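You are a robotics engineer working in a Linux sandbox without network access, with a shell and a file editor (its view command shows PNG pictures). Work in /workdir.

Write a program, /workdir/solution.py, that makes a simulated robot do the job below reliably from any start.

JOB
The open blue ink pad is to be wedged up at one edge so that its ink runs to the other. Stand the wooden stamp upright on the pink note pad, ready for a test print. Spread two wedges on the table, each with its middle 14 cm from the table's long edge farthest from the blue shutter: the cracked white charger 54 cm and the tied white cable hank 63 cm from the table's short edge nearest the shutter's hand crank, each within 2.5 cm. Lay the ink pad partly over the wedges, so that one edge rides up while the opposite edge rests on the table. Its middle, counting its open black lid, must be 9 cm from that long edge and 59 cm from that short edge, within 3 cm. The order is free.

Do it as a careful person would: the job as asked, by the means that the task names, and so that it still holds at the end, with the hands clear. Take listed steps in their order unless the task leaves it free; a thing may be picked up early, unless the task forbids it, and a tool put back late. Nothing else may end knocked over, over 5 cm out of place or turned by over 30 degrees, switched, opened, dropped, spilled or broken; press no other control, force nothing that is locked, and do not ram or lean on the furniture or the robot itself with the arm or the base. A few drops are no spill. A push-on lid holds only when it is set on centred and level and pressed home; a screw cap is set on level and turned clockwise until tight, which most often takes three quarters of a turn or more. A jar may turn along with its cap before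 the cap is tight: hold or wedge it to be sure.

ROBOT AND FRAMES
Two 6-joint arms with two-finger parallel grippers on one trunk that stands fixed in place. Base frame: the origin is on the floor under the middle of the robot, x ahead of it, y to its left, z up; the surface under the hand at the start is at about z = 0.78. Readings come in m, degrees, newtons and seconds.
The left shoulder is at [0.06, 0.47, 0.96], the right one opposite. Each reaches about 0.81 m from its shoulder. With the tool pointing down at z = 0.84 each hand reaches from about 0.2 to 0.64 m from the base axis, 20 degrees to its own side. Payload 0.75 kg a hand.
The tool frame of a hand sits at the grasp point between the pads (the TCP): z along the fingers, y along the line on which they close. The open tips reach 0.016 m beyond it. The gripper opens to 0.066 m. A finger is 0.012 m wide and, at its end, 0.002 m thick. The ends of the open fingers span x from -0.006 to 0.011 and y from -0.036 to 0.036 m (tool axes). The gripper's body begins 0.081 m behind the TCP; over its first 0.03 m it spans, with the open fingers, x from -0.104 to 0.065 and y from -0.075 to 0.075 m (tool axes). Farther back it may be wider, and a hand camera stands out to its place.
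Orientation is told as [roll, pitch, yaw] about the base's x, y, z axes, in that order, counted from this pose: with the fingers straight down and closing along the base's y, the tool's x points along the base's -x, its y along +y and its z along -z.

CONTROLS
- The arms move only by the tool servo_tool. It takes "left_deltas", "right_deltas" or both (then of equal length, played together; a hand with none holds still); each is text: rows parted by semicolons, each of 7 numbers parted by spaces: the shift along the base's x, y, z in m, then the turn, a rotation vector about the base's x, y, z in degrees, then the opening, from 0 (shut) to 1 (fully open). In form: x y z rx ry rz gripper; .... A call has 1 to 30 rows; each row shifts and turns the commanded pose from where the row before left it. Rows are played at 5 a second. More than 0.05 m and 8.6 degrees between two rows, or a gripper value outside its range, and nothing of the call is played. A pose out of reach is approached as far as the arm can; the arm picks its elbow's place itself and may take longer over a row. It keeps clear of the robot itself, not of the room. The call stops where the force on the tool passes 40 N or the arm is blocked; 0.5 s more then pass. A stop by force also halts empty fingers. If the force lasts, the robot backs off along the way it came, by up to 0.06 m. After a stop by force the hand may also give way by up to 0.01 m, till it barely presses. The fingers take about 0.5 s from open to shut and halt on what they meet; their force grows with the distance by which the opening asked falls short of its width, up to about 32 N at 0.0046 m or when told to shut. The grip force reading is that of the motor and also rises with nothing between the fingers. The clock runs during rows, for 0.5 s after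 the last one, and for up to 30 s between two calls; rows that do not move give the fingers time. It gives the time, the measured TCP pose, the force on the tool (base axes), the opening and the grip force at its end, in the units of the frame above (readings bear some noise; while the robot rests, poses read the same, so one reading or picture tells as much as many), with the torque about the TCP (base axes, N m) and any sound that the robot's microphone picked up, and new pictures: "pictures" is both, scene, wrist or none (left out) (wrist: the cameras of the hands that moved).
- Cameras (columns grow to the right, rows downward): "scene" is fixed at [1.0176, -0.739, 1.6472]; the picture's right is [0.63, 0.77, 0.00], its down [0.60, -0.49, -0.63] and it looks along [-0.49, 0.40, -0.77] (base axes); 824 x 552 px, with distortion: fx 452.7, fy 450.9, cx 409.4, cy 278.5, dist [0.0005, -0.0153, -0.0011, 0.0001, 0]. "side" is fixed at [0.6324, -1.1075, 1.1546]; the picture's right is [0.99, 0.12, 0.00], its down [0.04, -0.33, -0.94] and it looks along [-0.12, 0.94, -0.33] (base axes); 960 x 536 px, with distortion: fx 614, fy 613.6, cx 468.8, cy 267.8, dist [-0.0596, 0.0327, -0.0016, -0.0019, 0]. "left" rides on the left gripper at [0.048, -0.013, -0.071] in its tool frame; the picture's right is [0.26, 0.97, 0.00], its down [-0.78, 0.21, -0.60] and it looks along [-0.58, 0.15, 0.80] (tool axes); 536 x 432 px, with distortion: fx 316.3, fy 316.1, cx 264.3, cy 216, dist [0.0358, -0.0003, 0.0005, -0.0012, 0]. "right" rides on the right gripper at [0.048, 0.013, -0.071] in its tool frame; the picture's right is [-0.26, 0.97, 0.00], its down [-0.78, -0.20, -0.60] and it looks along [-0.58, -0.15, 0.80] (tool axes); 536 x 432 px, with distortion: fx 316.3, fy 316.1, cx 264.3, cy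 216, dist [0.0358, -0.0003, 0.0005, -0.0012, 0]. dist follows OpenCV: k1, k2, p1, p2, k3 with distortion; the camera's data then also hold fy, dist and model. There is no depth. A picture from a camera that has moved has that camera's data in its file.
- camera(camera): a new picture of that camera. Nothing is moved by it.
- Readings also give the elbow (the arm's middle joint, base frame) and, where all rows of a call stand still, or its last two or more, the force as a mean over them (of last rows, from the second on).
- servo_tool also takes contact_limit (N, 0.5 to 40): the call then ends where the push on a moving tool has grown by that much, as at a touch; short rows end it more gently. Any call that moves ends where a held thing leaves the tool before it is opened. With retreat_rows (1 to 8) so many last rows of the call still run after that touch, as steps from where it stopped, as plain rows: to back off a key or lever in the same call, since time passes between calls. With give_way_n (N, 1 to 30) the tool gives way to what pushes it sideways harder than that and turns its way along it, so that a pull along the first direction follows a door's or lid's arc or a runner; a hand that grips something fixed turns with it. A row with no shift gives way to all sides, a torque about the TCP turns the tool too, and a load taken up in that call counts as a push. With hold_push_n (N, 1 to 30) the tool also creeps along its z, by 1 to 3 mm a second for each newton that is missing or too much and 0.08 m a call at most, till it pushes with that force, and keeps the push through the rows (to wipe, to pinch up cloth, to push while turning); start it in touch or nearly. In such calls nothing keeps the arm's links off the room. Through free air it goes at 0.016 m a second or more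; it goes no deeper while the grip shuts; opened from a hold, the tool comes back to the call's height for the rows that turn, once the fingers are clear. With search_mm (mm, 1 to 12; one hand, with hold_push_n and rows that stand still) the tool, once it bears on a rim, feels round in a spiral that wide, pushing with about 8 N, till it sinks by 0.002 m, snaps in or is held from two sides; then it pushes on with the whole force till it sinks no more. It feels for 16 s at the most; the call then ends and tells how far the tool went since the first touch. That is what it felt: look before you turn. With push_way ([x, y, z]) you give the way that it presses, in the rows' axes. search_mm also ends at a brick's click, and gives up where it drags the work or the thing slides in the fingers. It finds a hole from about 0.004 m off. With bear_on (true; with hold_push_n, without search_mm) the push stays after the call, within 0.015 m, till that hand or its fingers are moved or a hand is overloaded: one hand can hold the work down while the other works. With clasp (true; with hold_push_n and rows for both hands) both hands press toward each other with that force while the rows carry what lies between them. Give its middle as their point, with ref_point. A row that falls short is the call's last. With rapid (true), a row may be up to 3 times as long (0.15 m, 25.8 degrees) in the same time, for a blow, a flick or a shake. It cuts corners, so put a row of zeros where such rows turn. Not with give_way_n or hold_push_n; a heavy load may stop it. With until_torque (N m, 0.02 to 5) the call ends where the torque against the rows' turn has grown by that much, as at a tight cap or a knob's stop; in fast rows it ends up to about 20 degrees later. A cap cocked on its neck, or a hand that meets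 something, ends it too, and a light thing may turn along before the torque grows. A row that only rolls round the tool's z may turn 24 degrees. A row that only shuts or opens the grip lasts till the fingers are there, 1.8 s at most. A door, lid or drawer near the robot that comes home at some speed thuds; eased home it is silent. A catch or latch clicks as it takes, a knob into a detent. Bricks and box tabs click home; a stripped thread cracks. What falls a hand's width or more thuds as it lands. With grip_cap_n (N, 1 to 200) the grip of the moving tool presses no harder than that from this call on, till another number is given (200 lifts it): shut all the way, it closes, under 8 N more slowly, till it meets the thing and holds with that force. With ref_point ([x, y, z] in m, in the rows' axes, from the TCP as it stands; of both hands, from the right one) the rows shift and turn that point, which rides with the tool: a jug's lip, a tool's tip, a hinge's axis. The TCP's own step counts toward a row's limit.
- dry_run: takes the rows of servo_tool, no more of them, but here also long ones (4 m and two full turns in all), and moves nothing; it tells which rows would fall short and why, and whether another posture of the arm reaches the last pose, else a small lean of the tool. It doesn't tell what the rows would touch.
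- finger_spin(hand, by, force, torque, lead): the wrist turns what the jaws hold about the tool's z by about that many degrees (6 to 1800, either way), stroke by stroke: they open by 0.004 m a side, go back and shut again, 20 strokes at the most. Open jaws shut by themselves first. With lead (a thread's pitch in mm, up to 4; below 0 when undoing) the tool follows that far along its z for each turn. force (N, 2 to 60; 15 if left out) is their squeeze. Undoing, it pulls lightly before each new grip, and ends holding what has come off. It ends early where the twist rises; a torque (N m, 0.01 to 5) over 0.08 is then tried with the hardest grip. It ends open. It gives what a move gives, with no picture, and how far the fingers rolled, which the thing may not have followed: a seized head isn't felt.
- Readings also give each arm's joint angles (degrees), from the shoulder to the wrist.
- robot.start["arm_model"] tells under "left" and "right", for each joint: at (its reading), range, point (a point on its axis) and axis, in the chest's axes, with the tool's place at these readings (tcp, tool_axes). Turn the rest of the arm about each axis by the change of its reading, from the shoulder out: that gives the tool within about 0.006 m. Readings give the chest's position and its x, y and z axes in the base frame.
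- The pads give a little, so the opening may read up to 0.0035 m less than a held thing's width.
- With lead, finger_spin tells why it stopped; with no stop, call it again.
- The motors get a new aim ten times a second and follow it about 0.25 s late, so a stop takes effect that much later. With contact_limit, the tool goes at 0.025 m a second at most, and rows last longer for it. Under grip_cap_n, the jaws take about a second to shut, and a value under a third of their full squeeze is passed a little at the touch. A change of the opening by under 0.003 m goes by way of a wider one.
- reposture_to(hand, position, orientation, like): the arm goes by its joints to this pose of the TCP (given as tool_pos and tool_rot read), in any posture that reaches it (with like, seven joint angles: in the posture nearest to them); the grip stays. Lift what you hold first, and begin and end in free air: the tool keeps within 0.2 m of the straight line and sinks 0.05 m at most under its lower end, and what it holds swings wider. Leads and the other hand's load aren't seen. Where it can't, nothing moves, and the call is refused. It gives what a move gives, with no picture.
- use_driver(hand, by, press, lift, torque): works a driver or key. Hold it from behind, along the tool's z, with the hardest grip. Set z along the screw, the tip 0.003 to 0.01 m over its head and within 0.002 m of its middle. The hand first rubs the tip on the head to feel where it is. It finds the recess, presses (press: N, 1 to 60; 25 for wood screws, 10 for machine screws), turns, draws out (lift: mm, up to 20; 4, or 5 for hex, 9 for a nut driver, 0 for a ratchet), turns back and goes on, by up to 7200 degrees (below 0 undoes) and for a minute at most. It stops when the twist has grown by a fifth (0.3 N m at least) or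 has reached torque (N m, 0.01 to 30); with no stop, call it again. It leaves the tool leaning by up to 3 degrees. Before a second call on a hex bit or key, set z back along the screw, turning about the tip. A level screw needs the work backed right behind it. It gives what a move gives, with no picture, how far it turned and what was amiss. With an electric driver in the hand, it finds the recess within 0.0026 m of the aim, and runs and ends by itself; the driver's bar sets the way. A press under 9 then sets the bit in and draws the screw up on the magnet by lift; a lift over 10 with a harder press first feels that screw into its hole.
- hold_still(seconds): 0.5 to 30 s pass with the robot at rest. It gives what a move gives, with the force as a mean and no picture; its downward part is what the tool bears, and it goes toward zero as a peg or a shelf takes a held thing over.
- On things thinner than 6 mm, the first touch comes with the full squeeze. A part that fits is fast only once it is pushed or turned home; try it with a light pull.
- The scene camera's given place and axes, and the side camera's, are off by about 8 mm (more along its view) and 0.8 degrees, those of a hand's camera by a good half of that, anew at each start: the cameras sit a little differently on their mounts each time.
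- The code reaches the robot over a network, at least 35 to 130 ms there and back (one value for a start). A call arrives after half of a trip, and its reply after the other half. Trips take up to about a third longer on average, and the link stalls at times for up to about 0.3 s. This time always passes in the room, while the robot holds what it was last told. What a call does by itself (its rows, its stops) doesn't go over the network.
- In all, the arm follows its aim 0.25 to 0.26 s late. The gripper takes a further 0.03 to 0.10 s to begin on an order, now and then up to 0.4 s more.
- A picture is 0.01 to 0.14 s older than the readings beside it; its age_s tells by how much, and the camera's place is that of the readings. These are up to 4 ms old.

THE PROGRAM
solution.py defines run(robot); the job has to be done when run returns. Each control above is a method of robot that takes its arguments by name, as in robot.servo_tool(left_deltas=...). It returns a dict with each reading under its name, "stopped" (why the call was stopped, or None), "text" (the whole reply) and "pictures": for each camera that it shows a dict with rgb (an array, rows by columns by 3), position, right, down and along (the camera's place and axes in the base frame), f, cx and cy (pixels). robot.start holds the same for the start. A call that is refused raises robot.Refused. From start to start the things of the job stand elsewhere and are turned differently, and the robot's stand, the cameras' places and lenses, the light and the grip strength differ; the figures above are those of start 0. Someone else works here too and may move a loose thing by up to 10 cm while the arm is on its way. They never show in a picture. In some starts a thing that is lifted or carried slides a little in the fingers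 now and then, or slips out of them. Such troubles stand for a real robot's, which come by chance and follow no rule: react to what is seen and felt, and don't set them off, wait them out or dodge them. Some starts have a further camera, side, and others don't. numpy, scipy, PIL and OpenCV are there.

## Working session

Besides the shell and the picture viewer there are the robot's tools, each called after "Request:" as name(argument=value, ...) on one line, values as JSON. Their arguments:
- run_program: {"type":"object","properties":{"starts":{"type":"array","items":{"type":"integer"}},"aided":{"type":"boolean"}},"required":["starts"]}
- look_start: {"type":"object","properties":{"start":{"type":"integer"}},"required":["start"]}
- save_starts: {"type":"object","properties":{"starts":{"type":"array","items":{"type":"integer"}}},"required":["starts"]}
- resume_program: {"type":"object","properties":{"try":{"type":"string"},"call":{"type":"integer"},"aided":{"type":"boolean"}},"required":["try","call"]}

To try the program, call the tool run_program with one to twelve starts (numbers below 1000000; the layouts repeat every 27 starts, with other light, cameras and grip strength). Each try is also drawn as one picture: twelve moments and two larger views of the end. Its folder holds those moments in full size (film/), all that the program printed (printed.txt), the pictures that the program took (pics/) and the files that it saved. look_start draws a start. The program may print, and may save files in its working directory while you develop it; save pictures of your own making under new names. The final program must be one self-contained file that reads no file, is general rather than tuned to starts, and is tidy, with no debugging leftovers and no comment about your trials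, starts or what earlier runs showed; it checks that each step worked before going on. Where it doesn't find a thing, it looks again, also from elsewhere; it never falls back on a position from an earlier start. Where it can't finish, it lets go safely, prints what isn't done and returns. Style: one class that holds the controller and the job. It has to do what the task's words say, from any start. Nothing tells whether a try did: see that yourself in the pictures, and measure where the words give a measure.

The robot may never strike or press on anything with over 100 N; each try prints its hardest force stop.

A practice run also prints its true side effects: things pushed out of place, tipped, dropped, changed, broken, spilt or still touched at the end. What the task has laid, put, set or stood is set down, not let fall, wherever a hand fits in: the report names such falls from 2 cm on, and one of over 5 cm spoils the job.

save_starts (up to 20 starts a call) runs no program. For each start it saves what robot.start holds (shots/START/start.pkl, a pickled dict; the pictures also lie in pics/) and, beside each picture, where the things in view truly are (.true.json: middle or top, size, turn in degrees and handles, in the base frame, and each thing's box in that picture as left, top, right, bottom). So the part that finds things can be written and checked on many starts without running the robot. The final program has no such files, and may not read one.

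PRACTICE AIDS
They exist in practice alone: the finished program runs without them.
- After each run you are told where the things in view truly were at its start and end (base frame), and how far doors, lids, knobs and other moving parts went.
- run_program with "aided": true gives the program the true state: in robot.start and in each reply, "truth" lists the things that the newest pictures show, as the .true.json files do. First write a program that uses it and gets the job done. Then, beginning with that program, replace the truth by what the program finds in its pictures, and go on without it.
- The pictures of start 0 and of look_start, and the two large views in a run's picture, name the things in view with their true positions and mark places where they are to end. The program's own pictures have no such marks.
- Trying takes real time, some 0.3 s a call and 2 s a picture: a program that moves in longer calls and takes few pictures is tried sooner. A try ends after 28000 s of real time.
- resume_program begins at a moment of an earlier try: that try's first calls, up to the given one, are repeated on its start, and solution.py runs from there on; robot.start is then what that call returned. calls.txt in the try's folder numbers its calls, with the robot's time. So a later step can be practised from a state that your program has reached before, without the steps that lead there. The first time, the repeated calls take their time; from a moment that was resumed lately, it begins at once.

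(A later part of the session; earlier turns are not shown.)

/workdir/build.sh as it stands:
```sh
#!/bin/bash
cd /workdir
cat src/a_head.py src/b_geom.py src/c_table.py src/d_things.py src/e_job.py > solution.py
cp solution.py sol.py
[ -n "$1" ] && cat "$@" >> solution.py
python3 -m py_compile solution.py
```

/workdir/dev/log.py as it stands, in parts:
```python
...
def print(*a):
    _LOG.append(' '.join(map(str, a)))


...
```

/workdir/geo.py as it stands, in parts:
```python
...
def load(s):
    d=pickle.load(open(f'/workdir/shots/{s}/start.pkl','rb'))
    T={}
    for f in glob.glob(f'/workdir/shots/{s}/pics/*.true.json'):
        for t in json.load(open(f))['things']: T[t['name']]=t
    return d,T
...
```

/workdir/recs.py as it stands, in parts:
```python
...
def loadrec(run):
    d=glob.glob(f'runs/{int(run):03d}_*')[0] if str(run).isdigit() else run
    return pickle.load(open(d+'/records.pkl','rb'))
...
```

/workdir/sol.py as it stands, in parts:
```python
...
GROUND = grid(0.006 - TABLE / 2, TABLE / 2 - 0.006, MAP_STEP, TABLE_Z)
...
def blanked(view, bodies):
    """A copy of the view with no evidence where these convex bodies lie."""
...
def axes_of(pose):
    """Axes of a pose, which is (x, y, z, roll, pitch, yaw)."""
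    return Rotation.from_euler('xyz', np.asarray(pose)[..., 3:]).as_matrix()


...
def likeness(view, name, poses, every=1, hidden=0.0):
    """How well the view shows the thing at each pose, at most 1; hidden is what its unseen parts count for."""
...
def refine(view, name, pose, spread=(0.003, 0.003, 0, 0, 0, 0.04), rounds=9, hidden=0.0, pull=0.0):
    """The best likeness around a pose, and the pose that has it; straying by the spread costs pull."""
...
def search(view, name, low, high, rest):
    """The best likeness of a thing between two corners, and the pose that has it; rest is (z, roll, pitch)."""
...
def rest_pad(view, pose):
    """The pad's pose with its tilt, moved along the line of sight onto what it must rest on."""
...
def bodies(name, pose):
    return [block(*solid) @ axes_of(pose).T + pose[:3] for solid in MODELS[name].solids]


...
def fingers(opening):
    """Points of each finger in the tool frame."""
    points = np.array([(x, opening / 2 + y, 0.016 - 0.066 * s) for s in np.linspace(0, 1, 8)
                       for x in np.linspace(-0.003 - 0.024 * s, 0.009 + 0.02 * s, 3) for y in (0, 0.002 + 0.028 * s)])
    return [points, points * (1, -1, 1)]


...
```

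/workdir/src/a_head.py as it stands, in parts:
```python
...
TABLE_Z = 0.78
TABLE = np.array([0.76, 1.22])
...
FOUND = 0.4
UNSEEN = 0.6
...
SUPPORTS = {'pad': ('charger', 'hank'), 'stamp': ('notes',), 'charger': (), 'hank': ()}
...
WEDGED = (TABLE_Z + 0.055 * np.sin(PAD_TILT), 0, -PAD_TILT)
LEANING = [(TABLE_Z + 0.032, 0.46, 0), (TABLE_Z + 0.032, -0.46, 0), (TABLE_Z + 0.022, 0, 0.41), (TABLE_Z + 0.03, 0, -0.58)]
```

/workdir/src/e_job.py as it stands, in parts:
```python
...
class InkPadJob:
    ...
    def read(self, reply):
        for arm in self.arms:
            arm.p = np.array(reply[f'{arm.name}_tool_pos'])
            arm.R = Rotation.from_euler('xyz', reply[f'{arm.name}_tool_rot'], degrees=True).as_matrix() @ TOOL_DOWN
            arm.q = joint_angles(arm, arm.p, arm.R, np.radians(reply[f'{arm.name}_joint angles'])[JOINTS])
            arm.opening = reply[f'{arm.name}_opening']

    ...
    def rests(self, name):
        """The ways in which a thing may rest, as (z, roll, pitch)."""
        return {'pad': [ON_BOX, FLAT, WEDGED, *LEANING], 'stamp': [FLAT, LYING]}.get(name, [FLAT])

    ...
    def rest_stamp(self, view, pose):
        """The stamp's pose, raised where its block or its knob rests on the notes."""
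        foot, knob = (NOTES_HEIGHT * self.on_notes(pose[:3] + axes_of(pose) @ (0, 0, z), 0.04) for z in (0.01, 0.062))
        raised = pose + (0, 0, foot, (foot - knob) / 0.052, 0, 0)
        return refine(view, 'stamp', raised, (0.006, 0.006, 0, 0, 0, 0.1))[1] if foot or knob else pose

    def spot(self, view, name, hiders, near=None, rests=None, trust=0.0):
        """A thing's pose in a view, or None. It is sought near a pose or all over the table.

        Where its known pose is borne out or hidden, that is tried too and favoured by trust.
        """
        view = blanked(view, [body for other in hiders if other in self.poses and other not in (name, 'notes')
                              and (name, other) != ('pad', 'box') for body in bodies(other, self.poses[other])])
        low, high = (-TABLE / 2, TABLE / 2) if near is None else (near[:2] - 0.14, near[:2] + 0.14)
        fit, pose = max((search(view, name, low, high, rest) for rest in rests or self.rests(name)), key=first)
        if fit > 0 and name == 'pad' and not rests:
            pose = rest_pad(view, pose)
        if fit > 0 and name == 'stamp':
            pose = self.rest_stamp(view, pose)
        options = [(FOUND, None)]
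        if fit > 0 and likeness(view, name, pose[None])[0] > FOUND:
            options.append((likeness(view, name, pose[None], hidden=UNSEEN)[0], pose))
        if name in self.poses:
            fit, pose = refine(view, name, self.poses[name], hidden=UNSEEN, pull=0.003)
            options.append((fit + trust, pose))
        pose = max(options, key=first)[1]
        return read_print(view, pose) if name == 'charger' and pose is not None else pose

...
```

View /workdir/v/bridge.png

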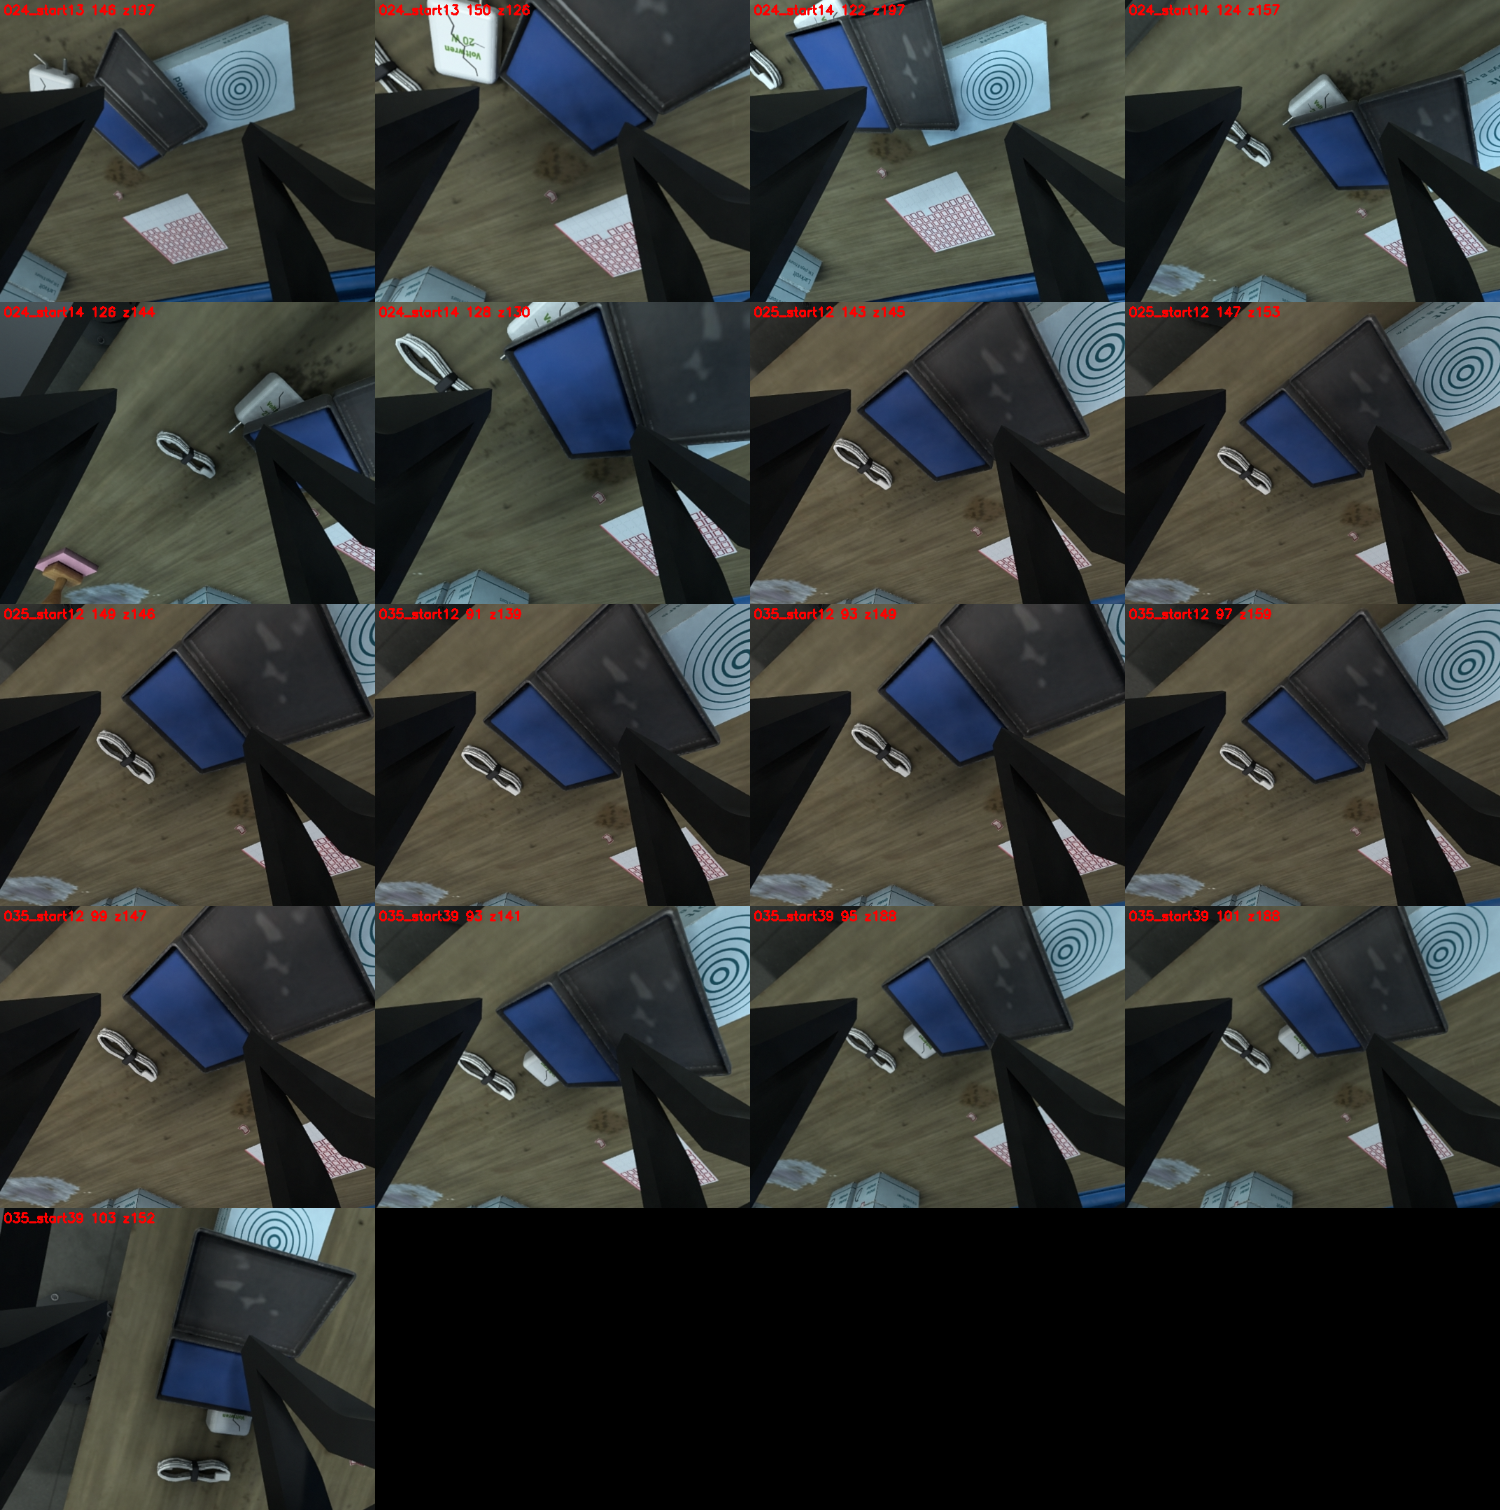

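```bash
cd /workdir && cat > t38.py <<'EOF'
import pickle, numpy as np, cv2, sol as S, time
from types import SimpleNamespace as NS
from multiprocessing import Pool
C=pickle.load(open('/tmp/padcases.pkl','rb'))
sel=[c for c in C if c[3]['tilt']>20 and c[2][2]>0.78+0.05]
RESTS=[S.ON_BOX,S.FLAT,S.WEDGED,*S.LEANING,(0.78+0.055,0.42,0)]
def one(k):
    run,r,c,t=sel[k]
    v=NS(R=r['R'],C=r['C'],rgb=r['rgb'].astype(np.float32),f=r['f'],c=r['c'],dist=r['dist'],memo={})
    p,R=r['hand']; v=S.blanked(v,[q@R.T+p for q in S.fingers(r['opening'])])
    poses={k:p for k,p in r['poses'].items() if k not in('pad','box','notes')}
    v2=S.blanked(v,[b for o in poses for b in S.bodies(o,poses[o])])
    out=[f"{run} {r['n']}"]
    for nm,vv in (('hid',v2),('free',v)):
        s=nm+': '
        for rest in RESTS:
            fit,pose=S.search(vv,'pad',c[:2]-.14,c[:2]+.14,rest)
            if pose is None: s+=' -'; continue
            q=S.rest_pad(vv,pose)
            e=1000*np.linalg.norm(q[:3]+S.axes_of(q)@(0,0,.008)-c)
            s+=' %.2f>%.2f(%.0f)'%(fit,S.likeness(vv,'pad',q[None],hidden=S.UNSEEN)[0],e)
        out.append(s)
    return '\n  '.join(out)
with Pool(2) as P: print('\n'.join(P.map(one,range(len(sel)))))
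EOF
time python3 t38.py
```

```text
024_start13 146
  hid:  0.22>0.52(2) 0.53>0.66(30) 0.34>0.57(7) 0.51>0.79(3) 0.26>0.42(14) 0.38>0.59(11) 0.27>0.58(6) 0.39>0.78(3)
  free:  0.23>0.46(8) 0.53>0.66(30) 0.33>0.60(3) 0.51>0.79(3) 0.26>0.42(14) 0.38>0.59(11) 0.27>0.58(6) 0.39>0.78(3)
024_start13 150
  hid:  0.24>0.48(39) 0.55>0.58(22) 0.53>0.65(20) 0.61>0.82(2) 0.33>0.52(8) 0.56>0.65(41) 0.51>0.64(16) 0.39>0.82(2)
  free:  0.23>0.79(4) 0.55>0.61(27) 0.53>0.65(20) 0.62>0.82(2) 0.33>0.48(21) 0.56>0.65(41) 0.51>0.64(20) 0.46>0.82(2)
024_start14 122
  hid:  0.15>0.58(39) 0.46>0.80(31) 0.41>0.75(47) 0.35>0.76(22) 0.36>0.64(26) 0.46>0.78(35) 0.40>0.68(30) 0.45>0.83(28)
  free:  0.22>0.77(11) 0.59>0.78(37) 0.52>0.73(44) 0.63>0.87(1) 0.40>0.66(22) 0.51>0.72(41) 0.49>0.87(1) 0.68>0.87(1)
024_start14 124
  hid:  0.23>0.74(17) 0.61>0.84(2) 0.41>0.84(2) 0.61>0.85(2) 0.34>0.54(69) 0.54>0.85(2) 0.33>0.84(2) 0.52>0.86(12)
  free:  0.30>0.90(1) 0.60>0.90(2) 0.43>0.90(1) 0.64>0.90(1) 0.37>0.50(69) 0.60>0.73(19) 0.40>0.48(29) 0.68>0.90(1)
024_start14 126
  hid:  0.17>0.68(13) 0.29>0.72(50) 0.13>0.49(46) 0.24>0.72(16) 0.14>0.65(22) 0.29>0.67(12) 0.16>0.61(56) 0.15>0.70(14)
  free:  0.15>0.67(11) 0.26>0.69(45) 0.11>0.71(42) 0.33>0.73(20) 0.14>0.66(24) 0.29>0.68(14) 0.14>0.58(74) 0.09>0.64(74)
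024_start14 128
  hid:  0.33>0.68(28) 0.58>0.84(29) 0.58>0.79(48) 0.53>0.79(27) 0.47>0.64(23) 0.66>0.82(45) 0.50>0.76(38) 0.50>0.85(4)
  free:  0.39>0.92(2) 0.66>0.92(2) 0.73>0.92(2) 0.65>0.92(2) 0.59>0.61(17) 0.67>0.78(33) 0.66>0.92(2) 0.73>0.92(2)
025_start12 143
  hid:  0.19>0.61(18) 0.61>0.72(46) 0.39>0.72(44) 0.49>0.71(26) 0.39>0.48(23) 0.47>0.72(50) 0.47>0.86(2) 0.44>0.86(2)
  free:  0.41>0.68(14) 0.76>0.78(45) 0.54>0.93(2) 0.66>0.93(2) 0.53>0.63(71) 0.63>0.77(46) 0.57>0.93(2) 0.91>0.93(2)
025_start12 147
  hid:  0.09>0.41(78) 0.50>0.73(48) 0.50>0.69(38) 0.46>0.75(30) 0.28>0.24(28) 0.44>0.71(51) 0.41>0.72(34) 0.19>0.62(19)
  free:  0.33>0.68(13) 0.70>0.75(47) 0.60>0.84(38) 0.68>0.92(2) 0.50>0.55(70) 0.62>0.78(41) 0.52>0.92(2) 0.87>0.92(2)
025_start12 149
  hid:  0.30>0.72(29) 0.59>0.79(55) 0.56>0.73(38) 0.51>0.73(31) 0.29>0.60(46) 0.44>0.58(24) 0.53>0.84(2) 0.32>0.81(2)
  free:  0.38>0.91(2) 0.76>0.79(55) 0.70>0.79(55) 0.67>0.91(2) 0.57>0.28(21) 0.62>0.75(44) 0.61>0.91(2) 0.84>0.91(2)
035_start12 91
  hid:  0.25>0.85(2) 0.57>0.74(51) 0.53>0.73(34) 0.46>0.78(39) 0.35>0.36(29) 0.45>0.71(34) 0.48>0.85(2) 0.41>0.86(2)
  free:  0.16>0.43(59) 0.75>0.76(46) 0.62>0.76(45) 0.65>0.92(2) 0.54>0.60(71) 0.61>0.35(38) 0.49>0.92(2) 0.89>0.92(2)
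035_start12 93
  hid:  0.29>0.63(12) 0.63>0.82(54) 0.64>0.84(30) 0.51>0.82(3) 0.33>0.35(12) 0.49>0.75(43) 0.59>0.77(29) 0.61>0.82(2)
  free:  0.38>0.80(22) 0.75>0.81(41) 0.73>0.87(37) 0.70>0.92(2) 0.50>0.35(12) 0.67>0.69(48) 0.66>0.91(2) 0.83>0.92(2)
035_start12 97
  hid:  0.18>0.86(2) 0.58>0.73(49) 0.55>0.72(46) 0.47>0.73(29) 0.36>0.49(24) 0.47>0.68(35) 0.38>0.70(31) 0.51>0.86(2)
  free:  0.33>0.93(2) 0.74>0.77(48) 0.61>0.80(38) 0.69>0.93(2) 0.52>0.53(71) 0.61>0.74(55) 0.48>0.93(2) 0.89>0.93(2)
035_start12 99
  hid:  0.25>0.69(15) 0.61>0.77(44) 0.62>0.75(43) 0.55>0.76(32) 0.30>0.41(21) 0.48>0.76(43) 0.57>0.82(3) 0.30>0.84(2)
  free:  0.36>0.93(2) 0.80>0.86(41) 0.71>0.86(40) 0.69>0.91(2) 0.58>0.46(15) 0.65>0.79(43) 0.63>0.85(43) 0.84>0.91(2)
035_start39 93
  hid:  0.13>0.36(29) 0.49>0.71(43) 0.49>0.70(47) 0.52>0.86(3) 0.37>0.46(22) 0.52>0.57(33) 0.36>0.87(2) 0.52>0.86(3)
  free:  0.34>0.62(44) 0.61>0.63(47) 0.55>0.74(43) 0.69>0.84(33) 0.50>0.50(67) 0.56>0.59(45) 0.48>0.93(3) 0.71>0.92(3)
035_start39 95
  hid:  0.32>0.69(41) 0.60>0.75(55) 0.62>0.77(43) 0.68>0.90(3) 0.50>0.27(18) 0.49>0.77(41) 0.57>0.61(19) 0.70>0.90(3)
  free:  0.44>0.69(18) 0.69>0.76(44) 0.66>0.76(39) 0.78>0.92(3) 0.53>0.50(19) 0.58>0.63(44) 0.61>0.92(3) 0.78>0.92(3)
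035_start39 101
  hid:  0.43>0.74(14) 0.60>0.73(47) 0.61>0.70(54) 0.67>0.77(37) 0.45>0.29(15) 0.48>0.72(41) 0.57>0.90(3) 0.68>0.90(3)
  free:  0.44>0.69(18) 0.69>0.65(47) 0.65>0.76(40) 0.77>0.87(36) 0.53>0.47(67) 0.57>0.74(47) 0.61>0.94(3) 0.77>0.93(3)
035_start39 103
  hid:  0.40>0.73(15) 0.60>0.78(48) 0.54>0.76(38) 0.54>0.78(32) 0.48>0.74(34) 0.50>0.72(41) 0.54>0.76(28) 0.55>0.79(28)
  free:  0.41>0.82(61) 0.68>0.82(51) 0.62>0.82(61) 0.54>0.90(39) 0.46>0.71(44) 0.61>0.82(50) 0.58>0.72(28) 0.46>0.87(31)
real	1m26.356s
user	2m37.549s
sys	0m2.070s
```

```bash
cd /workdir && cp -r src src_v35 && python3 - <<'EOF'
import re
p='src/e_job.py'; s=open(p).read()
old=s[s.index("        view = blanked(view, [body for other in hiders if other in self.poses and other not in (name, 'notes')"):s.index("        if name in self.poses:\n            fit, pose = refine(view, name, self.poses[name]")]
new='''        beneath = (name, 'notes', *(('box', 'sheet', *SUPPORTS[name]) if name == 'pad' else ()))
        view = blanked(view, [body for other in hiders if other in self.poses and other not in beneath
                              for body in bodies(other, self.poses[other])])
        low, high = (-TABLE / 2, TABLE / 2) if near is None else (near[:2] - 0.14, near[:2] + 0.14)
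        found = sorted((search(view, name, low, high, rest) for rest in rests or self.rests(name)), key=first)
        options = [(FOUND, None)]
        for fit, pose in found[-3 if name == 'pad' else -1:]:
            if fit > 0 and name == 'pad' and not rests:
                pose = rest_pad(view, pose)
            if fit > 0 and name == 'stamp':
                pose = self.rest_stamp(view, pose)
            if fit > 0 and likeness(view, name, pose[None])[0] > FOUND:
                options.append((likeness(view, name, pose[None], hidden=UNSEEN)[0], pose))
'''
s=s.replace(old,new); open(p,'w').write(s)
p='src/a_head.py'; s=open(p).read()
s=s.replace("LEANING = [(TABLE_Z + 0.032, 0.46, 0), (TABLE_Z + 0.032, -0.46, 0), (TABLE_Z + 0.022, 0, 0.41), (TABLE_Z + 0.03, 0, -0.58)]",
"""LEANING = [(TABLE_Z + 0.032, 0.46, 0), (TABLE_Z + 0.032, -0.46, 0), (TABLE_Z + 0.055, 0.42, 0),
           (TABLE_Z + 0.022, 0, 0.41), (TABLE_Z + 0.03, 0, -0.58)]""")
open(p,'w').write(s)
EOF
./build.sh && time python3 t36.py
```

```text
114 bad>8: 31 median 2.1 cpu 3.34
023_start1 130 [-180.  238.   69.] tilt 0 yaw 0.0 -> err 42 dz -35 tilt 17 fit 0.80
023_start1 148 [-176.  237.   69.] tilt 0 yaw -1.0 -> err 43 dz -37 tilt 18 fit 0.78
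023_start1 172 [-311.   55.   21.] tilt 14 yaw 10.0 -> err 999 dz 0 tilt 0 fit 0.00
023_start2 231 [-291.   30.   23.] tilt 16 yaw -176.0 -> err 11 dz -8 tilt 6 fit 0.77
023_start7 128 [-307.  128.   22.] tilt 16 yaw 7.0 -> err 9 dz 4 tilt 19 fit 0.76
023_start8 146 [-293.   47.   25.] tilt 12 yaw -13.0 -> err 21 dz -17 tilt 0 fit 0.75
024_start12 42 [-257.  185.   69.] tilt 0 yaw 0.0 -> err 11 dz 8 tilt 5 fit 0.75
024_start12 134 [-257.  184.   69.] tilt 0 yaw 0.0 -> err 71 dz -61 tilt 0 fit 0.79
024_start12 154 [-286.   42.   24.] tilt 18 yaw 6.0 -> err 15 dz -10 tilt 5 fit 0.77
024_start12 160 [-286.   42.   24.] tilt 18 yaw 6.0 -> err 11 dz 5 tilt 20 fit 0.76
024_start13 130 [-180.  243.   69.] tilt 0 yaw 0.0 -> err 29 dz -23 tilt 9 fit 0.86
024_start13 178 [-152.  131.   42.] tilt 29 yaw 6.0 -> err 999 dz 0 tilt 0 fit 0.00
024_start13 180 [-152.  131.   42.] tilt 29 yaw 6.0 -> err 999 dz 0 tilt 0 fit 0.00
024_start13 191 [-151.  131.   42.] tilt 29 yaw 5.0 -> err 999 dz 0 tilt 0 fit 0.00
024_start14 105 [-141.  200.   69.] tilt 0 yaw 0.0 -> err 38 dz -31 tilt 21 fit 0.79
024_start14 126 [-186.  113.   61.] tilt 24 yaw -5.0 -> err 999 dz 0 tilt 0 fit 0.00
024_start3 226 [-180.  325.   69.] tilt 0 yaw 0.0 -> err 71 dz -61 tilt 0 fit 0.79
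024_start3 280 [-223.  185.    8.] tilt 0 yaw -3.0 -> err 15 dz 6 tilt 5 fit 0.70
025_start12 130 [-257.  185.   69.] tilt 0 yaw 0.0 -> err 72 dz -61 tilt 0 fit 0.79
025_start13 153 [-180.  243.   69.] tilt 0 yaw 0.0 -> err 40 dz -35 tilt 20 fit 0.79
025_start14 106 [-176.   33.   26.] tilt 12 yaw -4.0 -> err 999 dz 0 tilt 0 fit 0.00
025_start19 100 [-176.   11.   23.] tilt 12 yaw 16.0 -> err 999 dz 0 tilt 0 fit 0.00
025_start19 123 [-176.   11.   23.] tilt 12 yaw 16.0 -> err 8 dz -8 tilt 5 fit 0.83
025_start3 101 [-204.  203.   41.] tilt 28 yaw 0.0 -> err 9 dz -8 tilt 21 fit 0.76
032_start49 105 [-261.  200.   69.] tilt 0 yaw 0.0 -> err 37 dz -30 tilt 22 fit 0.79
035_start12 78 [-257.  185.   69.] tilt 0 yaw 0.0 -> err 70 dz -61 tilt 0 fit 0.79
035_start39 47 [-257.  185.   69.] tilt 0 yaw 0.0 -> err 85 dz -52 tilt 6 fit 0.69
035_start39 80 [-257.  185.   69.] tilt 0 yaw 0.0 -> err 21 dz -18 tilt 6 fit 0.85
035_start39 103 [-267.  130.   69.] tilt 30 yaw 3.0 -> err 61 dz -61 tilt nan fit 0.82
035_start41 91 [-182.   43.   29.] tilt 17 yaw 3.0 -> err 21 dz 12 tilt 23 fit 0.75
035_start41 97 [-182.   43.   29.] tilt 17 yaw 3.0 -> err 9 dz 8 tilt 22 fit 0.84/workdir/t36.py:28: RuntimeWarning: invalid value encountered in arccos
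  return 1000*np.linalg.norm(mid-c),1000*(mid-c)[2],np.degrees(np.arccos(S.axes_of(pose)[2,2])),S.likeness(v,'pad',pose[None],hidden=S.UNSEEN)[0],time.process_time()-t0

real	3m43.290s
user	6m42.202s
sys	0m7.754s
```

```bash
cd /workdir && ./build.sh dev/log.py dev/drop.py && echo ok
```

```text
ok
```

Request:
run_program(starts=[12,39,14], aided=true)

```text
start 12: the program ran to its end; ended at 544 s after 200 calls; force stops 1, the hardest at 40 N; side effects: label stray end was changed; picture: runs/036_start12/film.png
truly, at the start (base frame, m): rubber stamp middle [0.518, -0.332, 0.819], turned -27.0 degrees; sticky notes middle [0.364, -0.378, 0.785], turned 121.0 degrees; cracked wall charger middle [0.401, -0.144, 0.793], turned -118.0 degrees; packing table top [0.63, 0.05, 0.78], turned -90.0 degrees; tied cable hank middle [0.539, -0.122, 0.788], turned -90.0 degrees; ink pad middle [0.373, 0.235, 0.849], turned 0.0 degrees; flap of the unsealed speaker box middle [0.371, 0.185, 0.812], turned to 0.0 degrees (shut 0.0, open 70.0); unsealed speaker box middle [0.371, 0.25, 0.811], turned 0.0 degrees; seal label middle [0.657, -0.232, 0.899], turned 94.0 degrees; seal end of the sealed speaker box marked f middle [0.661, -0.232, 0.903], turned to 90.0 degrees (shut 0.0, open 90.0); flap of the sealed speaker box marked f middle [0.658, -0.231, 0.874], turned to -0.0 degrees (shut 0.0, open 70.0); seal end of the loosely sealed speaker box middle [0.657, -0.321, 0.907], turned to 22.0 degrees (shut 0.0, open 90.0); seal label middle [0.655, -0.321, 0.899], turned 95.0 degrees; curled stray label middle [0.588, 0.078, 0.78], turned 115.0 degrees; curled stray label end middle [0.594, 0.081, 0.784], turned to -64.0 degrees (shut 0.0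, open 90.0); seal label middle [0.657, -0.229, 0.837], turned 97.0 degrees
truly, at the end (base frame, m): rubber stamp middle [0.364, -0.382, 0.829], turned -60.0 degrees; sticky notes middle [0.364, -0.378, 0.785], turned 121.0 degrees; cracked wall charger middle [0.395, 0.126, 0.793], turned -108.0 degrees; packing table top [0.63, 0.05, 0.78], turned -90.0 degrees; tied cable hank middle [0.381, 0.031, 0.788], turned -83.0 degrees; ink pad middle [0.334, 0.071, 0.802], turned 9.0 degrees; unsealed speaker box middle [0.371, 0.25, 0.811], turned 0.0 degrees; pocket speaker middle [0.372, 0.256, 0.805], turned 0.0 degrees; flap of the unsealed speaker box middle [0.371, 0.185, 0.812], turned to 0.0 degrees (shut 0.0, open 70.0); seal end of the loosely sealed speaker box middle [0.657, -0.321, 0.907], turned to 22.0 degrees (shut 0.0, open 90.0); seal label middle [0.655, -0.321, 0.899], turned 95.0 degrees
truly, parts that move: flap of the unsealed speaker box turns from 0 (shut) to 70 (open) degrees: 0 at the start, 0 to 0 on the way, 0 at the end; seal end of the sealed speaker box marked f turns from 0 (shut) to 90 (open) degrees: 90 at the start, 90 to 90 on the way, 90 at the end; flap of the sealed speaker box marked f turns from 0 (shut) to 70 (open) degrees: -0 at the start, -0 to -0 on the way, -0 at the end; seal end of the loosely sealed speaker box turns from 0 (shut) to 90 (open) degrees: 22 at the start, 22 to 22 on the way, 22 at the end; curled stray label end turns from 0 (shut) to 90 (open) degrees: -64 at the start, -64 to -64 on the way, -64 at the end; flap of the loosely sealed speaker box turns from 0 (shut) to 70 (open) degrees: -0 at the start, -0 to -0 on the way, -0 at the end; flap of the sealed speaker box marked d turns from 0 (shut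) to 70 (open) degrees: 0 at the start, 0 to 0 on the way, 0 at the end; second strip of backing paper turns from 0 (shut) to 100 (open) degrees: -4 at the start, -4 to -4 on the way, -4 at the end
plan {'pad': (0.37, 0)}
DROPPED pad 0.37 [-269.  105.  841.] tilt 23 yaw 9.0
Looking again, because forced drop.
Looking again, because the fingers missed the pad.
  [134] STOP stopped in row 3 (left hand): the force on the tool passed its limit at 40 N (the readings are from after the stop); the commanded pose i
Looking again, because the left arm stopped: stopped in row 3 (left hand): the force on the tool passed its limit at 40 N (the readings are from after
The job is done.
cpu 180 s, robot 538 s, calls 199
SCORE charger 5,6 z13 t0 y-198 | hank -9,1 z8 t0 y7 | stamp 0,-4 z49 t0 y-60 | pad -6,1 z22 t15 y9

start 39: the program ran to its end; ended at 390 s after 149 calls; force stops 0; side effects: none; picture: runs/036_start39/film.png
truly, at the start (base frame, m): rubber stamp middle [0.518, -0.332, 0.819], turned -27.0 degrees; sticky notes middle [0.364, -0.378, 0.785], turned 121.0 degrees; cracked wall charger middle [0.401, -0.144, 0.793], turned -118.0 degrees; packing table top [0.63, 0.05, 0.78], turned -90.0 degrees; tied cable hank middle [0.539, -0.122, 0.788], turned -90.0 degrees; ink pad middle [0.373, 0.235, 0.849], turned 0.0 degrees; seal end of the loosely sealed speaker box middle [0.657, -0.321, 0.907], turned to 22.0 degrees (shut 0.0, open 90.0); seal label middle [0.655, -0.321, 0.899], turned 95.0 degrees; seal label middle [0.657, -0.232, 0.899], turned 94.0 degrees; seal end of the sealed speaker box marked f middle [0.661, -0.232, 0.903], turned to 90.0 degrees (shut 0.0, open 90.0); flap of the loosely sealed speaker box middle [0.657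, -0.322, 0.874], turned to -0.0 degrees (shut 0.0, open 70.0); flap of the sealed speaker box marked f middle [0.658, -0.231, 0.874], turned to -0.0 degrees (shut 0.0, open 70.0); seal label middle [0.657, -0.319, 0.837], turned 96.0 degrees; flap of the unsealed speaker box middle [0.371, 0.185, 0.812], turned to 0.0 degrees (shut 0.0, open 70.0); seal label middle [0.657, -0.229, 0.837], turned 97.0 degrees; flap of the sealed speaker box marked e middle [0.658, -0.316, 0.812], turned to 0.0 degrees (shut 0.0, open 70.0)
truly, at the end (base frame, m): rubber stamp middle [0.365, -0.382, 0.829], turned -60.0 degrees; sticky notes middle [0.364, -0.378, 0.785], turned 121.0 degrees; cracked wall charger middle [0.398, 0.12, 0.793], turned -174.0 degrees; packing table top [0.63, 0.05, 0.78], turned -90.0 degrees; tied cable hank middle [0.38, 0.031, 0.788], turned -82.0 degrees; ink pad middle [0.339, 0.074, 0.803], turned -175.0 degrees; unsealed speaker box middle [0.371, 0.25, 0.811], turned 0.0 degrees; flap of the unsealed speaker box middle [0.371, 0.185, 0.812], turned to -0.0 degrees (shut 0.0, open 70.0); seal end of the loosely sealed speaker box middle [0.657, -0.321, 0.907], turned to 22.0 degrees (shut 0.0, open 90.0); seal label middle [0.655, -0.321, 0.899], turned 95.0 degrees
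truly, parts that move: seal end of the loosely sealed speaker box turns from 0 (shut) to 90 (open) degrees: 22 at the start, 22 to 22 on the way, 22 at the end; seal end of the sealed speaker box marked f turns from 0 (shut) to 90 (open) degrees: 90 at the start, 90 to 90 on the way, 90 at the end; flap of the loosely sealed speaker box turns from 0 (shut) to 70 (open) degrees: -0 at the start, -0 to -0 on the way, -0 at the end; flap of the sealed speaker box marked f turns from 0 (shut) to 70 (open) degrees: -0 at the start, -0 to -0 on the way, -0 at the end; flap of the unsealed speaker box turns from 0 (shut) to 70 (open) degrees: 0 at the start, 0 to 0 on the way, -0 at the end; flap of the sealed speaker box marked e turns from 0 (shut) to 70 (open) degrees: 0 at the start, 0 to 0 on the way, 0 at the end; curled stray label end turns from 0 (shut) to 90 (open) degrees: -64 at the start, -64 to -64 on the way, -64 at the end; second strip of backing paper turns from 0 (shut) to 100 (open) degrees: -4 at the start, -4 to -4 on the way, -4 at the end
plan {'pad': (0.3, 0)}
DROPPED pad 0.3 [-266.  134.  848.] tilt 29 yaw 3.0
Looking again, because forced drop.
The job is done.
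cpu 122 s, robot 384 s, calls 148
SCORE charger 8,0 z13 t0 y-264 | hank -10,1 z8 t0 y8 | stamp 1,-4 z49 t0 y-60 | pad -1,4 z23 t16 y-175

start 14: the program ran to its end; ended at 315 s after 125 calls; force stops 0; side effects: none; picture: runs/036_start14/film.png
truly, at the start (base frame, m): rubber stamp middle [0.492, -0.348, 0.819], turned 8.0 degrees; sticky notes middle [0.35, -0.3, 0.785], turned 167.0 degrees; cracked wall charger middle [0.473, -0.168, 0.793], turned 6.0 degrees; packing table top [0.58, 0.05, 0.78], turned -90.0 degrees; tied cable hank middle [0.369, -0.102, 0.788], turned -90.0 degrees; ink pad middle [0.439, 0.25, 0.849], turned 0.0 degrees; flap of the unsealed speaker box middle [0.439, 0.185, 0.812], turned to 0.0 degrees (shut 0.0, open 70.0); unsealed speaker box middle [0.439, 0.25, 0.811], turned 0.0 degrees; curled stray label middle [0.538, 0.078, 0.78], turned 115.0 degrees; curled stray label end middle [0.544, 0.081, 0.784], turned to -64.0 degrees (shut 0.0, open 90.0); seal label middle [0.607, -0.232, 0.899], turned 94.0 degrees; seal end of the sealed speaker box marked f middle [0.611, -0.232, 0.903], turned to 90.0 degrees (shut 0.0, open 90.0); flap of the sealed speaker box marked f middle [0.608, -0.231, 0.874], turned to -0.0 degrees (shut 0.0, open 70.0); label sheet middle [0.606, 0.125, 0.78], turned -83.0 degrees; seal end of the loosely sealed speaker box middle [0.607, -0.321, 0.907], turned to 22.0 degrees (shut 0.0, open 90.0); seal label middle [0.605, -0.321, 0.899], turned 95.0 degrees
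truly, at the end (base frame, m): rubber stamp middle [0.349, -0.302, 0.829], turned -17.0 degrees; sticky notes middle [0.35, -0.3, 0.785], turned 167.0 degrees; cracked wall charger middle [0.343, 0.124, 0.793], turned 4.0 degrees; packing table top [0.58, 0.05, 0.78], turned -90.0 degrees; tied cable hank middle [0.332, 0.025, 0.788], turned -113.0 degrees; ink pad middle [0.287, 0.076, 0.803], turned -168.0 degrees; unsealed speaker box middle [0.439, 0.25, 0.811], turned 0.0 degrees; flap of the unsealed speaker box middle [0.439, 0.185, 0.812], turned to 0.0 degrees (shut 0.0, open 70.0); seal end of the loosely sealed speaker box middle [0.607, -0.321, 0.907], turned to 22.0 degrees (shut 0.0, open 90.0); seal label middle [0.605, -0.321, 0.899], turned 95.0 degrees; flap of the loosely sealed speaker box middle [0.607, -0.322, 0.874], turned to -0.0 degrees (shut 0.0, open 70.0); seal label middle [0.607, -0.232, 0.899], turned 94.0 degrees; seal end of the sealed speaker box marked f middle [0.611, -0.232, 0.903], turned to 90.0 degrees (shut 0.0, open 90.0); flap of the sealed speaker box marked f middle [0.608, -0.231, 0.874], turned to -0.0 degrees (shut 0.0, open 70.0); seal label middle [0.607, -0.319, 0.837], turned 96.0 degrees; flap of the sealed speaker box marked e middle [0.608, -0.316, 0.812], turned to 0.0 degrees (shut 0.0, open 70.0)
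truly, parts that move: flap of the unsealed speaker box turns from 0 (shut) to 70 (open) degrees: 0 at the start, 0 to 0 on the way, 0 at the end; curled stray label end turns from 0 (shut) to 90 (open) degrees: -64 at the start, -64 to -64 on the way, -64 at the end; seal end of the sealed speaker box marked f turns from 0 (shut) to 90 (open) degrees: 90 at the start, 90 to 90 on the way, 90 at the end; flap of the sealed speaker box marked f turns from 0 (shut) to 70 (open) degrees: -0 at the start, -0 to -0 on the way, -0 at the end; seal end of the loosely sealed speaker box turns from 0 (shut) to 90 (open) degrees: 22 at the start, 22 to 22 on the way, 22 at the end; flap of the loosely sealed speaker box turns from 0 (shut) to 70 (open) degrees: -0 at the start, -0 to -0 on the way, -0 at the end; flap of the sealed speaker box marked d turns from 0 (shut) to 70 (open) degrees: 0 at the start, 0 to 0 on the way, 0 at the end; second strip of backing paper turns from 0 (shut) to 100 (open) degrees: -4 at the start, -4 to -4 on the way, -4 at the end
plan {'pad': (0.37, 0)}
DROPPED pad 0.37 [-162.   30.  801.] tilt 14 yaw -21.0
Looking again, because forced drop.
The job is done.
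cpu 101 s, robot 308 s, calls 124
SCORE charger 3,4 z13 t0 y-86 | hank -8,-5 z8 t0 y-23 | stamp -1,-2 z49 t0 y-17 | pad -3,6 z23 t16 y-168
```

```bash
cd /workdir && sed -n '/DROPPED/,$p' runs/036_start12/log.txt | cut -c1-260; ls runs/036_start12
```

```text
DROPPED pad 0.37 [-269.  105.  841.] tilt 23 yaw 9.0
Looking again, because forced drop.
[87 216s]   let go from 0.0000 F None
[91 224s]   spot hand pad 0.69/0.85 -274 113 62 r22 p-4 y9 | err -2 1 1 y0 tilt23 loc 1.00
[93 230s]   spot hand pad 0.74/0.88 -274 113 62 r22 p-4 y9 | err -2 1 1 y0 tilt23 loc 1.00
[95 237s] survey pad -274 113 62 r22 p-4 y9 | err -2 1 1 y0 tilt23 undone ['pad']
[99 253s]   spot hand pad 0.74/0.88 -274 113 62 r22 p-4 y9 | err -2 1 1 y0 tilt23 loc 1.00
[99 253s] pick pad left skew 0 lean 23 roll 4 [ 58.  27.  95. -10.  75. -20.]
[101 261s]   spot hand pad 0.50/0.79 -271 114 62 r22 p-4 y9 | err 1 2 1 y-0 tilt23 loc 1.00
[104 267s]   descend empty x1 from [  1. -10.  24.] err [-0. -1.  1.] [-0.2  0.1 -0.3] F [1.4, -3.7, 4.9]
Looking again, because the fingers missed the pad.
[106 269s]   let go from 0.0002 F [2.2, -4.4, -0.3]
[111 278s]   spot scene pad 0.66/0.66 -318 94 39 r26 p0 y-36 | err -2 4 -5 y2 tilt31 
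[113 287s]   spot hand pad 0.47/0.67 -311 92 41 r24 p5 y-40 | err 5 2 -3 y-2 tilt31 loc 1.00
[115 294s]   spot hand pad 0.89/0.96 -315 91 44 r31 p0 y-38 | err 1 1 -0 y0 tilt31 loc 1.00
[115 294s] survey pad -315 91 44 r31 p0 y-38 | err 1 1 -0 y0 tilt31 undone ['pad']
[119 309s]   spot hand pad 0.88/0.95 -315 90 44 r31 p0 y-38 | err 1 0 -0 y-0 tilt31 loc 1.00
[119 309s] pick pad left skew 0 lean 31 roll -0 [ 62.  37.  82. -27.  74. -58.]
[121 319s]   spot hand pad 0.52/0.81 -314 91 44 r31 p0 y-39 | err 2 1 -0 y-1 tilt31 loc 1.00
[124 325s]   descend empty x1 from [ -8. -10.  23.] err [ 0. -0.  1.] [ 0.4  0.  -0. ] F [0.7, -3.3, 4.7]
[127 329s]   held 0.0020
[130 342s] put pad -110 50 8 r0 p0 y-180 
[131 344s]     move left [-164.   32.  809.] err [ 5. -3. 18.] [-0.8 -1.5  0.2] q [ 43.  48.  59.   2.  68. 131.] want [ 43.  50.  59.   3.  67. 131.] F [9.4, -6.8, 20.6] o 0.0020
[132 345s]     move left [-164.   32.  809.] err [ 5. -4. 16.] [-1.7 -1.4  0.5] q [ 43.  48.  59.   3.  67. 131.] want [ 43.  50.  59.   3.  67. 131.] F [3.5, -1.9, 28.5] o 0.0020
[133 346s]     move left [-164.   32.  809.] err [ 5. -4. 16.] [-1.2 -1.4 -0.1] q [ 43.  48.  59.   3.  67. 130.] want [ 43.  50.  59.   3.  67. 131.] F [-15.3, 17.6, 31.2] o 0.0020
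  [134] STOP stopped in row 3 (left hand): the force on the tool passed its limit at 40 N (the readings are from after the stop); the commanded pose is now the measured one
[134 348s]     MOVE FAILED left from [ 43.  48.  59.   3.  67. 130.] via [[43.0, 51.0, 60.0, 3.0, 66.0, 130.0]] at [43.4, 48.3, 0.0, 58.8, 2.5, 67.6, 130.3] off [ 5. -2. 24.] [-1. -1. -0.] F [-9.8, 9.3, -0.1] time_s: 347.5 left_tool_pos: [0.4677, 0.0736, 0.828
Looking again, because the left arm stopped: stopped in row 3 (left hand): the force on the tool passed its limit at 40 N (the readings are from after the stop); the commanded pose is now the measured one.
[135 350s]     move left [-159.   28.  798.] err [ 6. -6. 27.] [-1.9 -2.1 -0.1] q [ 43.  48.  60.   3.  64. 130.] want [ 43.  51.  60.   3.  64. 130.] F [7.8, -7.1, 21.8] o 0.0023
[135 350s]   let go from 0.0023 F [7.8, -7.1, 21.8]
[137 353s]     move left [-157.   25.  874.] err [ -5.   5. -18.] [1.3 1.6 0. ] q [ 43.  45.  60.   3.  69. 130.] want [ 43.  44.  58.   3.  70. 130.] F [1.5, -2.4, -7.9] o 0.0172
[140 362s]   spot hand pad 0.76/0.88 -98 37 24 r3 p-14 y175 | err 0 -2 0 y1 tilt14 loc 1.00
[142 369s]   spot hand pad 0.90/0.94 -99 37 24 r3 p-14 y174 | err -1 -2 0 y0 tilt14 loc 1.00
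[144 378s]   spot scene charger -0.34/-0.31 None 
[146 388s]   spot hand charger 0.51/0.68 -161 43 13 r0 p0 y95 | err -1 -1 -0 y-0 tilt0 loc 1.00
[148 392s]   spot hand charger 0.50/0.70 -161 43 13 r0 p0 y94 | err -1 -1 -0 y-1 tilt0 loc 1.00
[148 392s] survey pad -99 37 24 r3 p-14 y174 | err -1 -2 0 y0 tilt14; charger -161 43 13 r0 p0 y94 | err -1 -1 -0 y-1 tilt0 undone ['charger', 'pad']
[152 404s]   spot hand charger 0.50/0.71 -161 43 13 r0 p0 y94 | err -1 -1 -0 y-1 tilt0 loc 1.00
[152 404s] pick charger left skew 0 lean 33 roll 0 [ 56.  39.  89. -42.  41. -92.]
[155 418s]   spot hand charger 0.59/0.83 -159 44 13 r0 p0 y95 | err 1 0 -0 y0 tilt0 loc 1.00
[158 426s]   descend empty x2 from [-19.  -2.  31.] err [ 2.  0. -0.] [-0.2 -0.2  0.3] F [-1.2, 0.8, 7.5]
[160 429s]   held 0.0525
[162 437s] put charger -234 71 13 r0 p0 y163 
[164 440s]   descend charger x1 from [-0.  1. 15.] err [-0. -0.  3.] [0.2 0.2 0. ] F [1.8, -4.9, 9.2]
[165 441s]   let go from 0.0512 F [9.5, -18.3, -1.6]
[169 450s]   spot hand charger 0.81/0.83 -237 75 13 r0 p0 y161 | err -2 -1 -0 y-1 tilt0 loc 1.00
[171 455s]   spot scene pad 0.82/0.82 -77 43 8 r-0 p0 y178 | err 1 -1 -0 y0 tilt0 
[173 467s]   spot hand pad 0.92/0.96 -79 43 8 r0 p0 y178 | err -1 -1 -0 y-0 tilt0 loc 1.00
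[173 467s] survey pad -79 43 8 r0 p0 y178 | err -1 -1 -0 y-0 tilt0 undone ['pad']
[175 475s]   spot hand charger 0.61/0.83 -235 74 13 r-0 p0 y163 | err -0 -2 -0 y1 tilt0 loc 1.00
[175 475s]   spot hand hank 0.70/0.70 -249 -21 8 r0 p0 y-173 | err 0 -2 -0 y-180 tilt0 loc 1.00
[177 481s]   spot hand pad 0.93/0.96 -79 42 8 r0 p0 y178 | err -1 -2 -0 y0 tilt0 loc 1.00
[177 481s] pick pad left skew 0 lean 0 roll 0 [ 42.  58.  44.   2.  75. 127.]
[179 493s]   spot hand pad 0.51/0.80 -78 41 8 r0 p0 y177 | err 0 -3 -0 y-1 tilt0 loc 1.00
[184 501s]   descend empty x1 from [ 1. -1. 28.] err [ 1. -1.  4.] [-0.8 -0.3  0.2] F [-0.6, 0.5, 9.0]
[187 506s]   held 0.0021
[189 514s] put pad -291 24 23 r0 p-16 y7 
[191 518s]   descend pad x1 from [-0. -0. 13.] err [-0. -1.  0.] [-0.2 -0.1  0.2] F [1.5, -0.1, 6.4]
[192 520s]   let go from 0.0021 F [-0.2, 2.4, 0.2]
[197 528s]   spot hand pad 0.71/0.84 -296 22 23 r-1 p-15 y9 | err -0 1 1 y0 tilt15 loc 1.00
[199 538s] survey  undone []
The job is done.
cpu 180 s, robot 538 s, calls 199
SCORE charger 5,6 z13 t0 y-198 | hank -9,1 z8 t0 y7 | stamp 0,-4 z49 t0 y-60 | pad -6,1 z22 t15 y9
calls.txt
film
film.png
log.txt
pics
printed.txt
records.pkl
solution.py
```

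View /workdir/runs/036_start12/film.png

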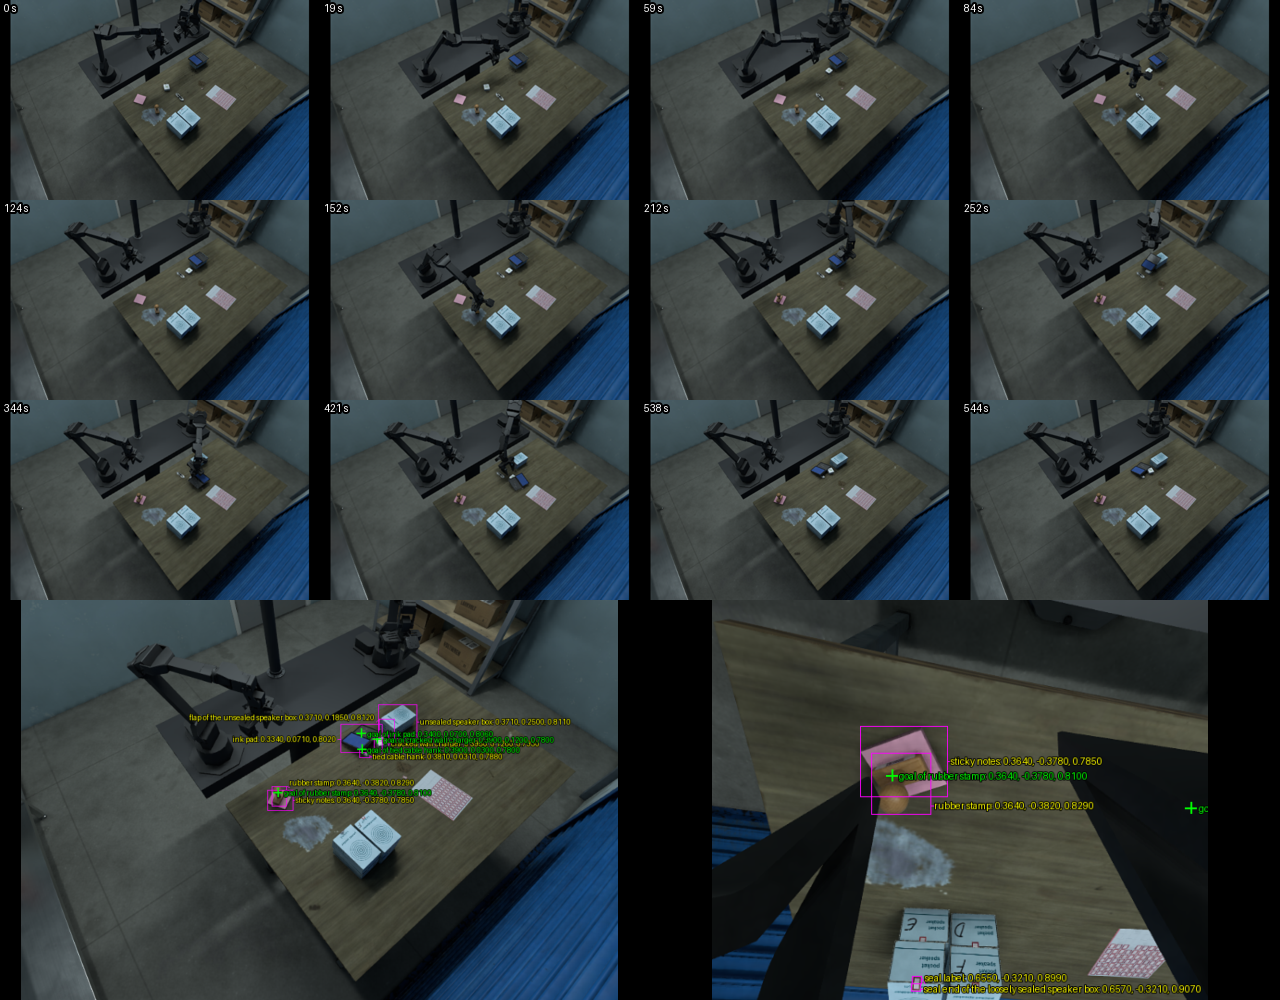

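```bash
cd /workdir && cat > t39.py <<'EOF'
import pickle, numpy as np, cv2, glob, recs, sol as S
ims=[]
for run in ['runs/036_start12','runs/036_start14','runs/036_start39']+sorted(glob.glob('runs/032_*')):
    D=recs.loadrec(run)
    light,mask=D['map']
    im=np.dstack([np.exp(light)]*3); im=(im/np.median(im)*110).clip(0,255).astype(np.uint8)
    im[mask<0.5]=(im[mask<0.5]*(0.6,0.6,1.0)+(0,0,60)).clip(0,255)
    i,j=((np.array([-0.042,0.028])-S.GROUND[0,0,:2])/S.MAP_STEP).astype(int)
    cv2.circle(im,(int(j),int(i)),14,(0,255,0),1)
    ims.append(im[:260,:][::-1,::-1].copy())
ims.append(ims[0]*0)
cv2.imwrite('v/masks.png',np.vstack([np.hstack(ims[i:i+3]) for i in range(0,12,3)]))
EOF
python3 t39.py
```

```text
(no output)
```

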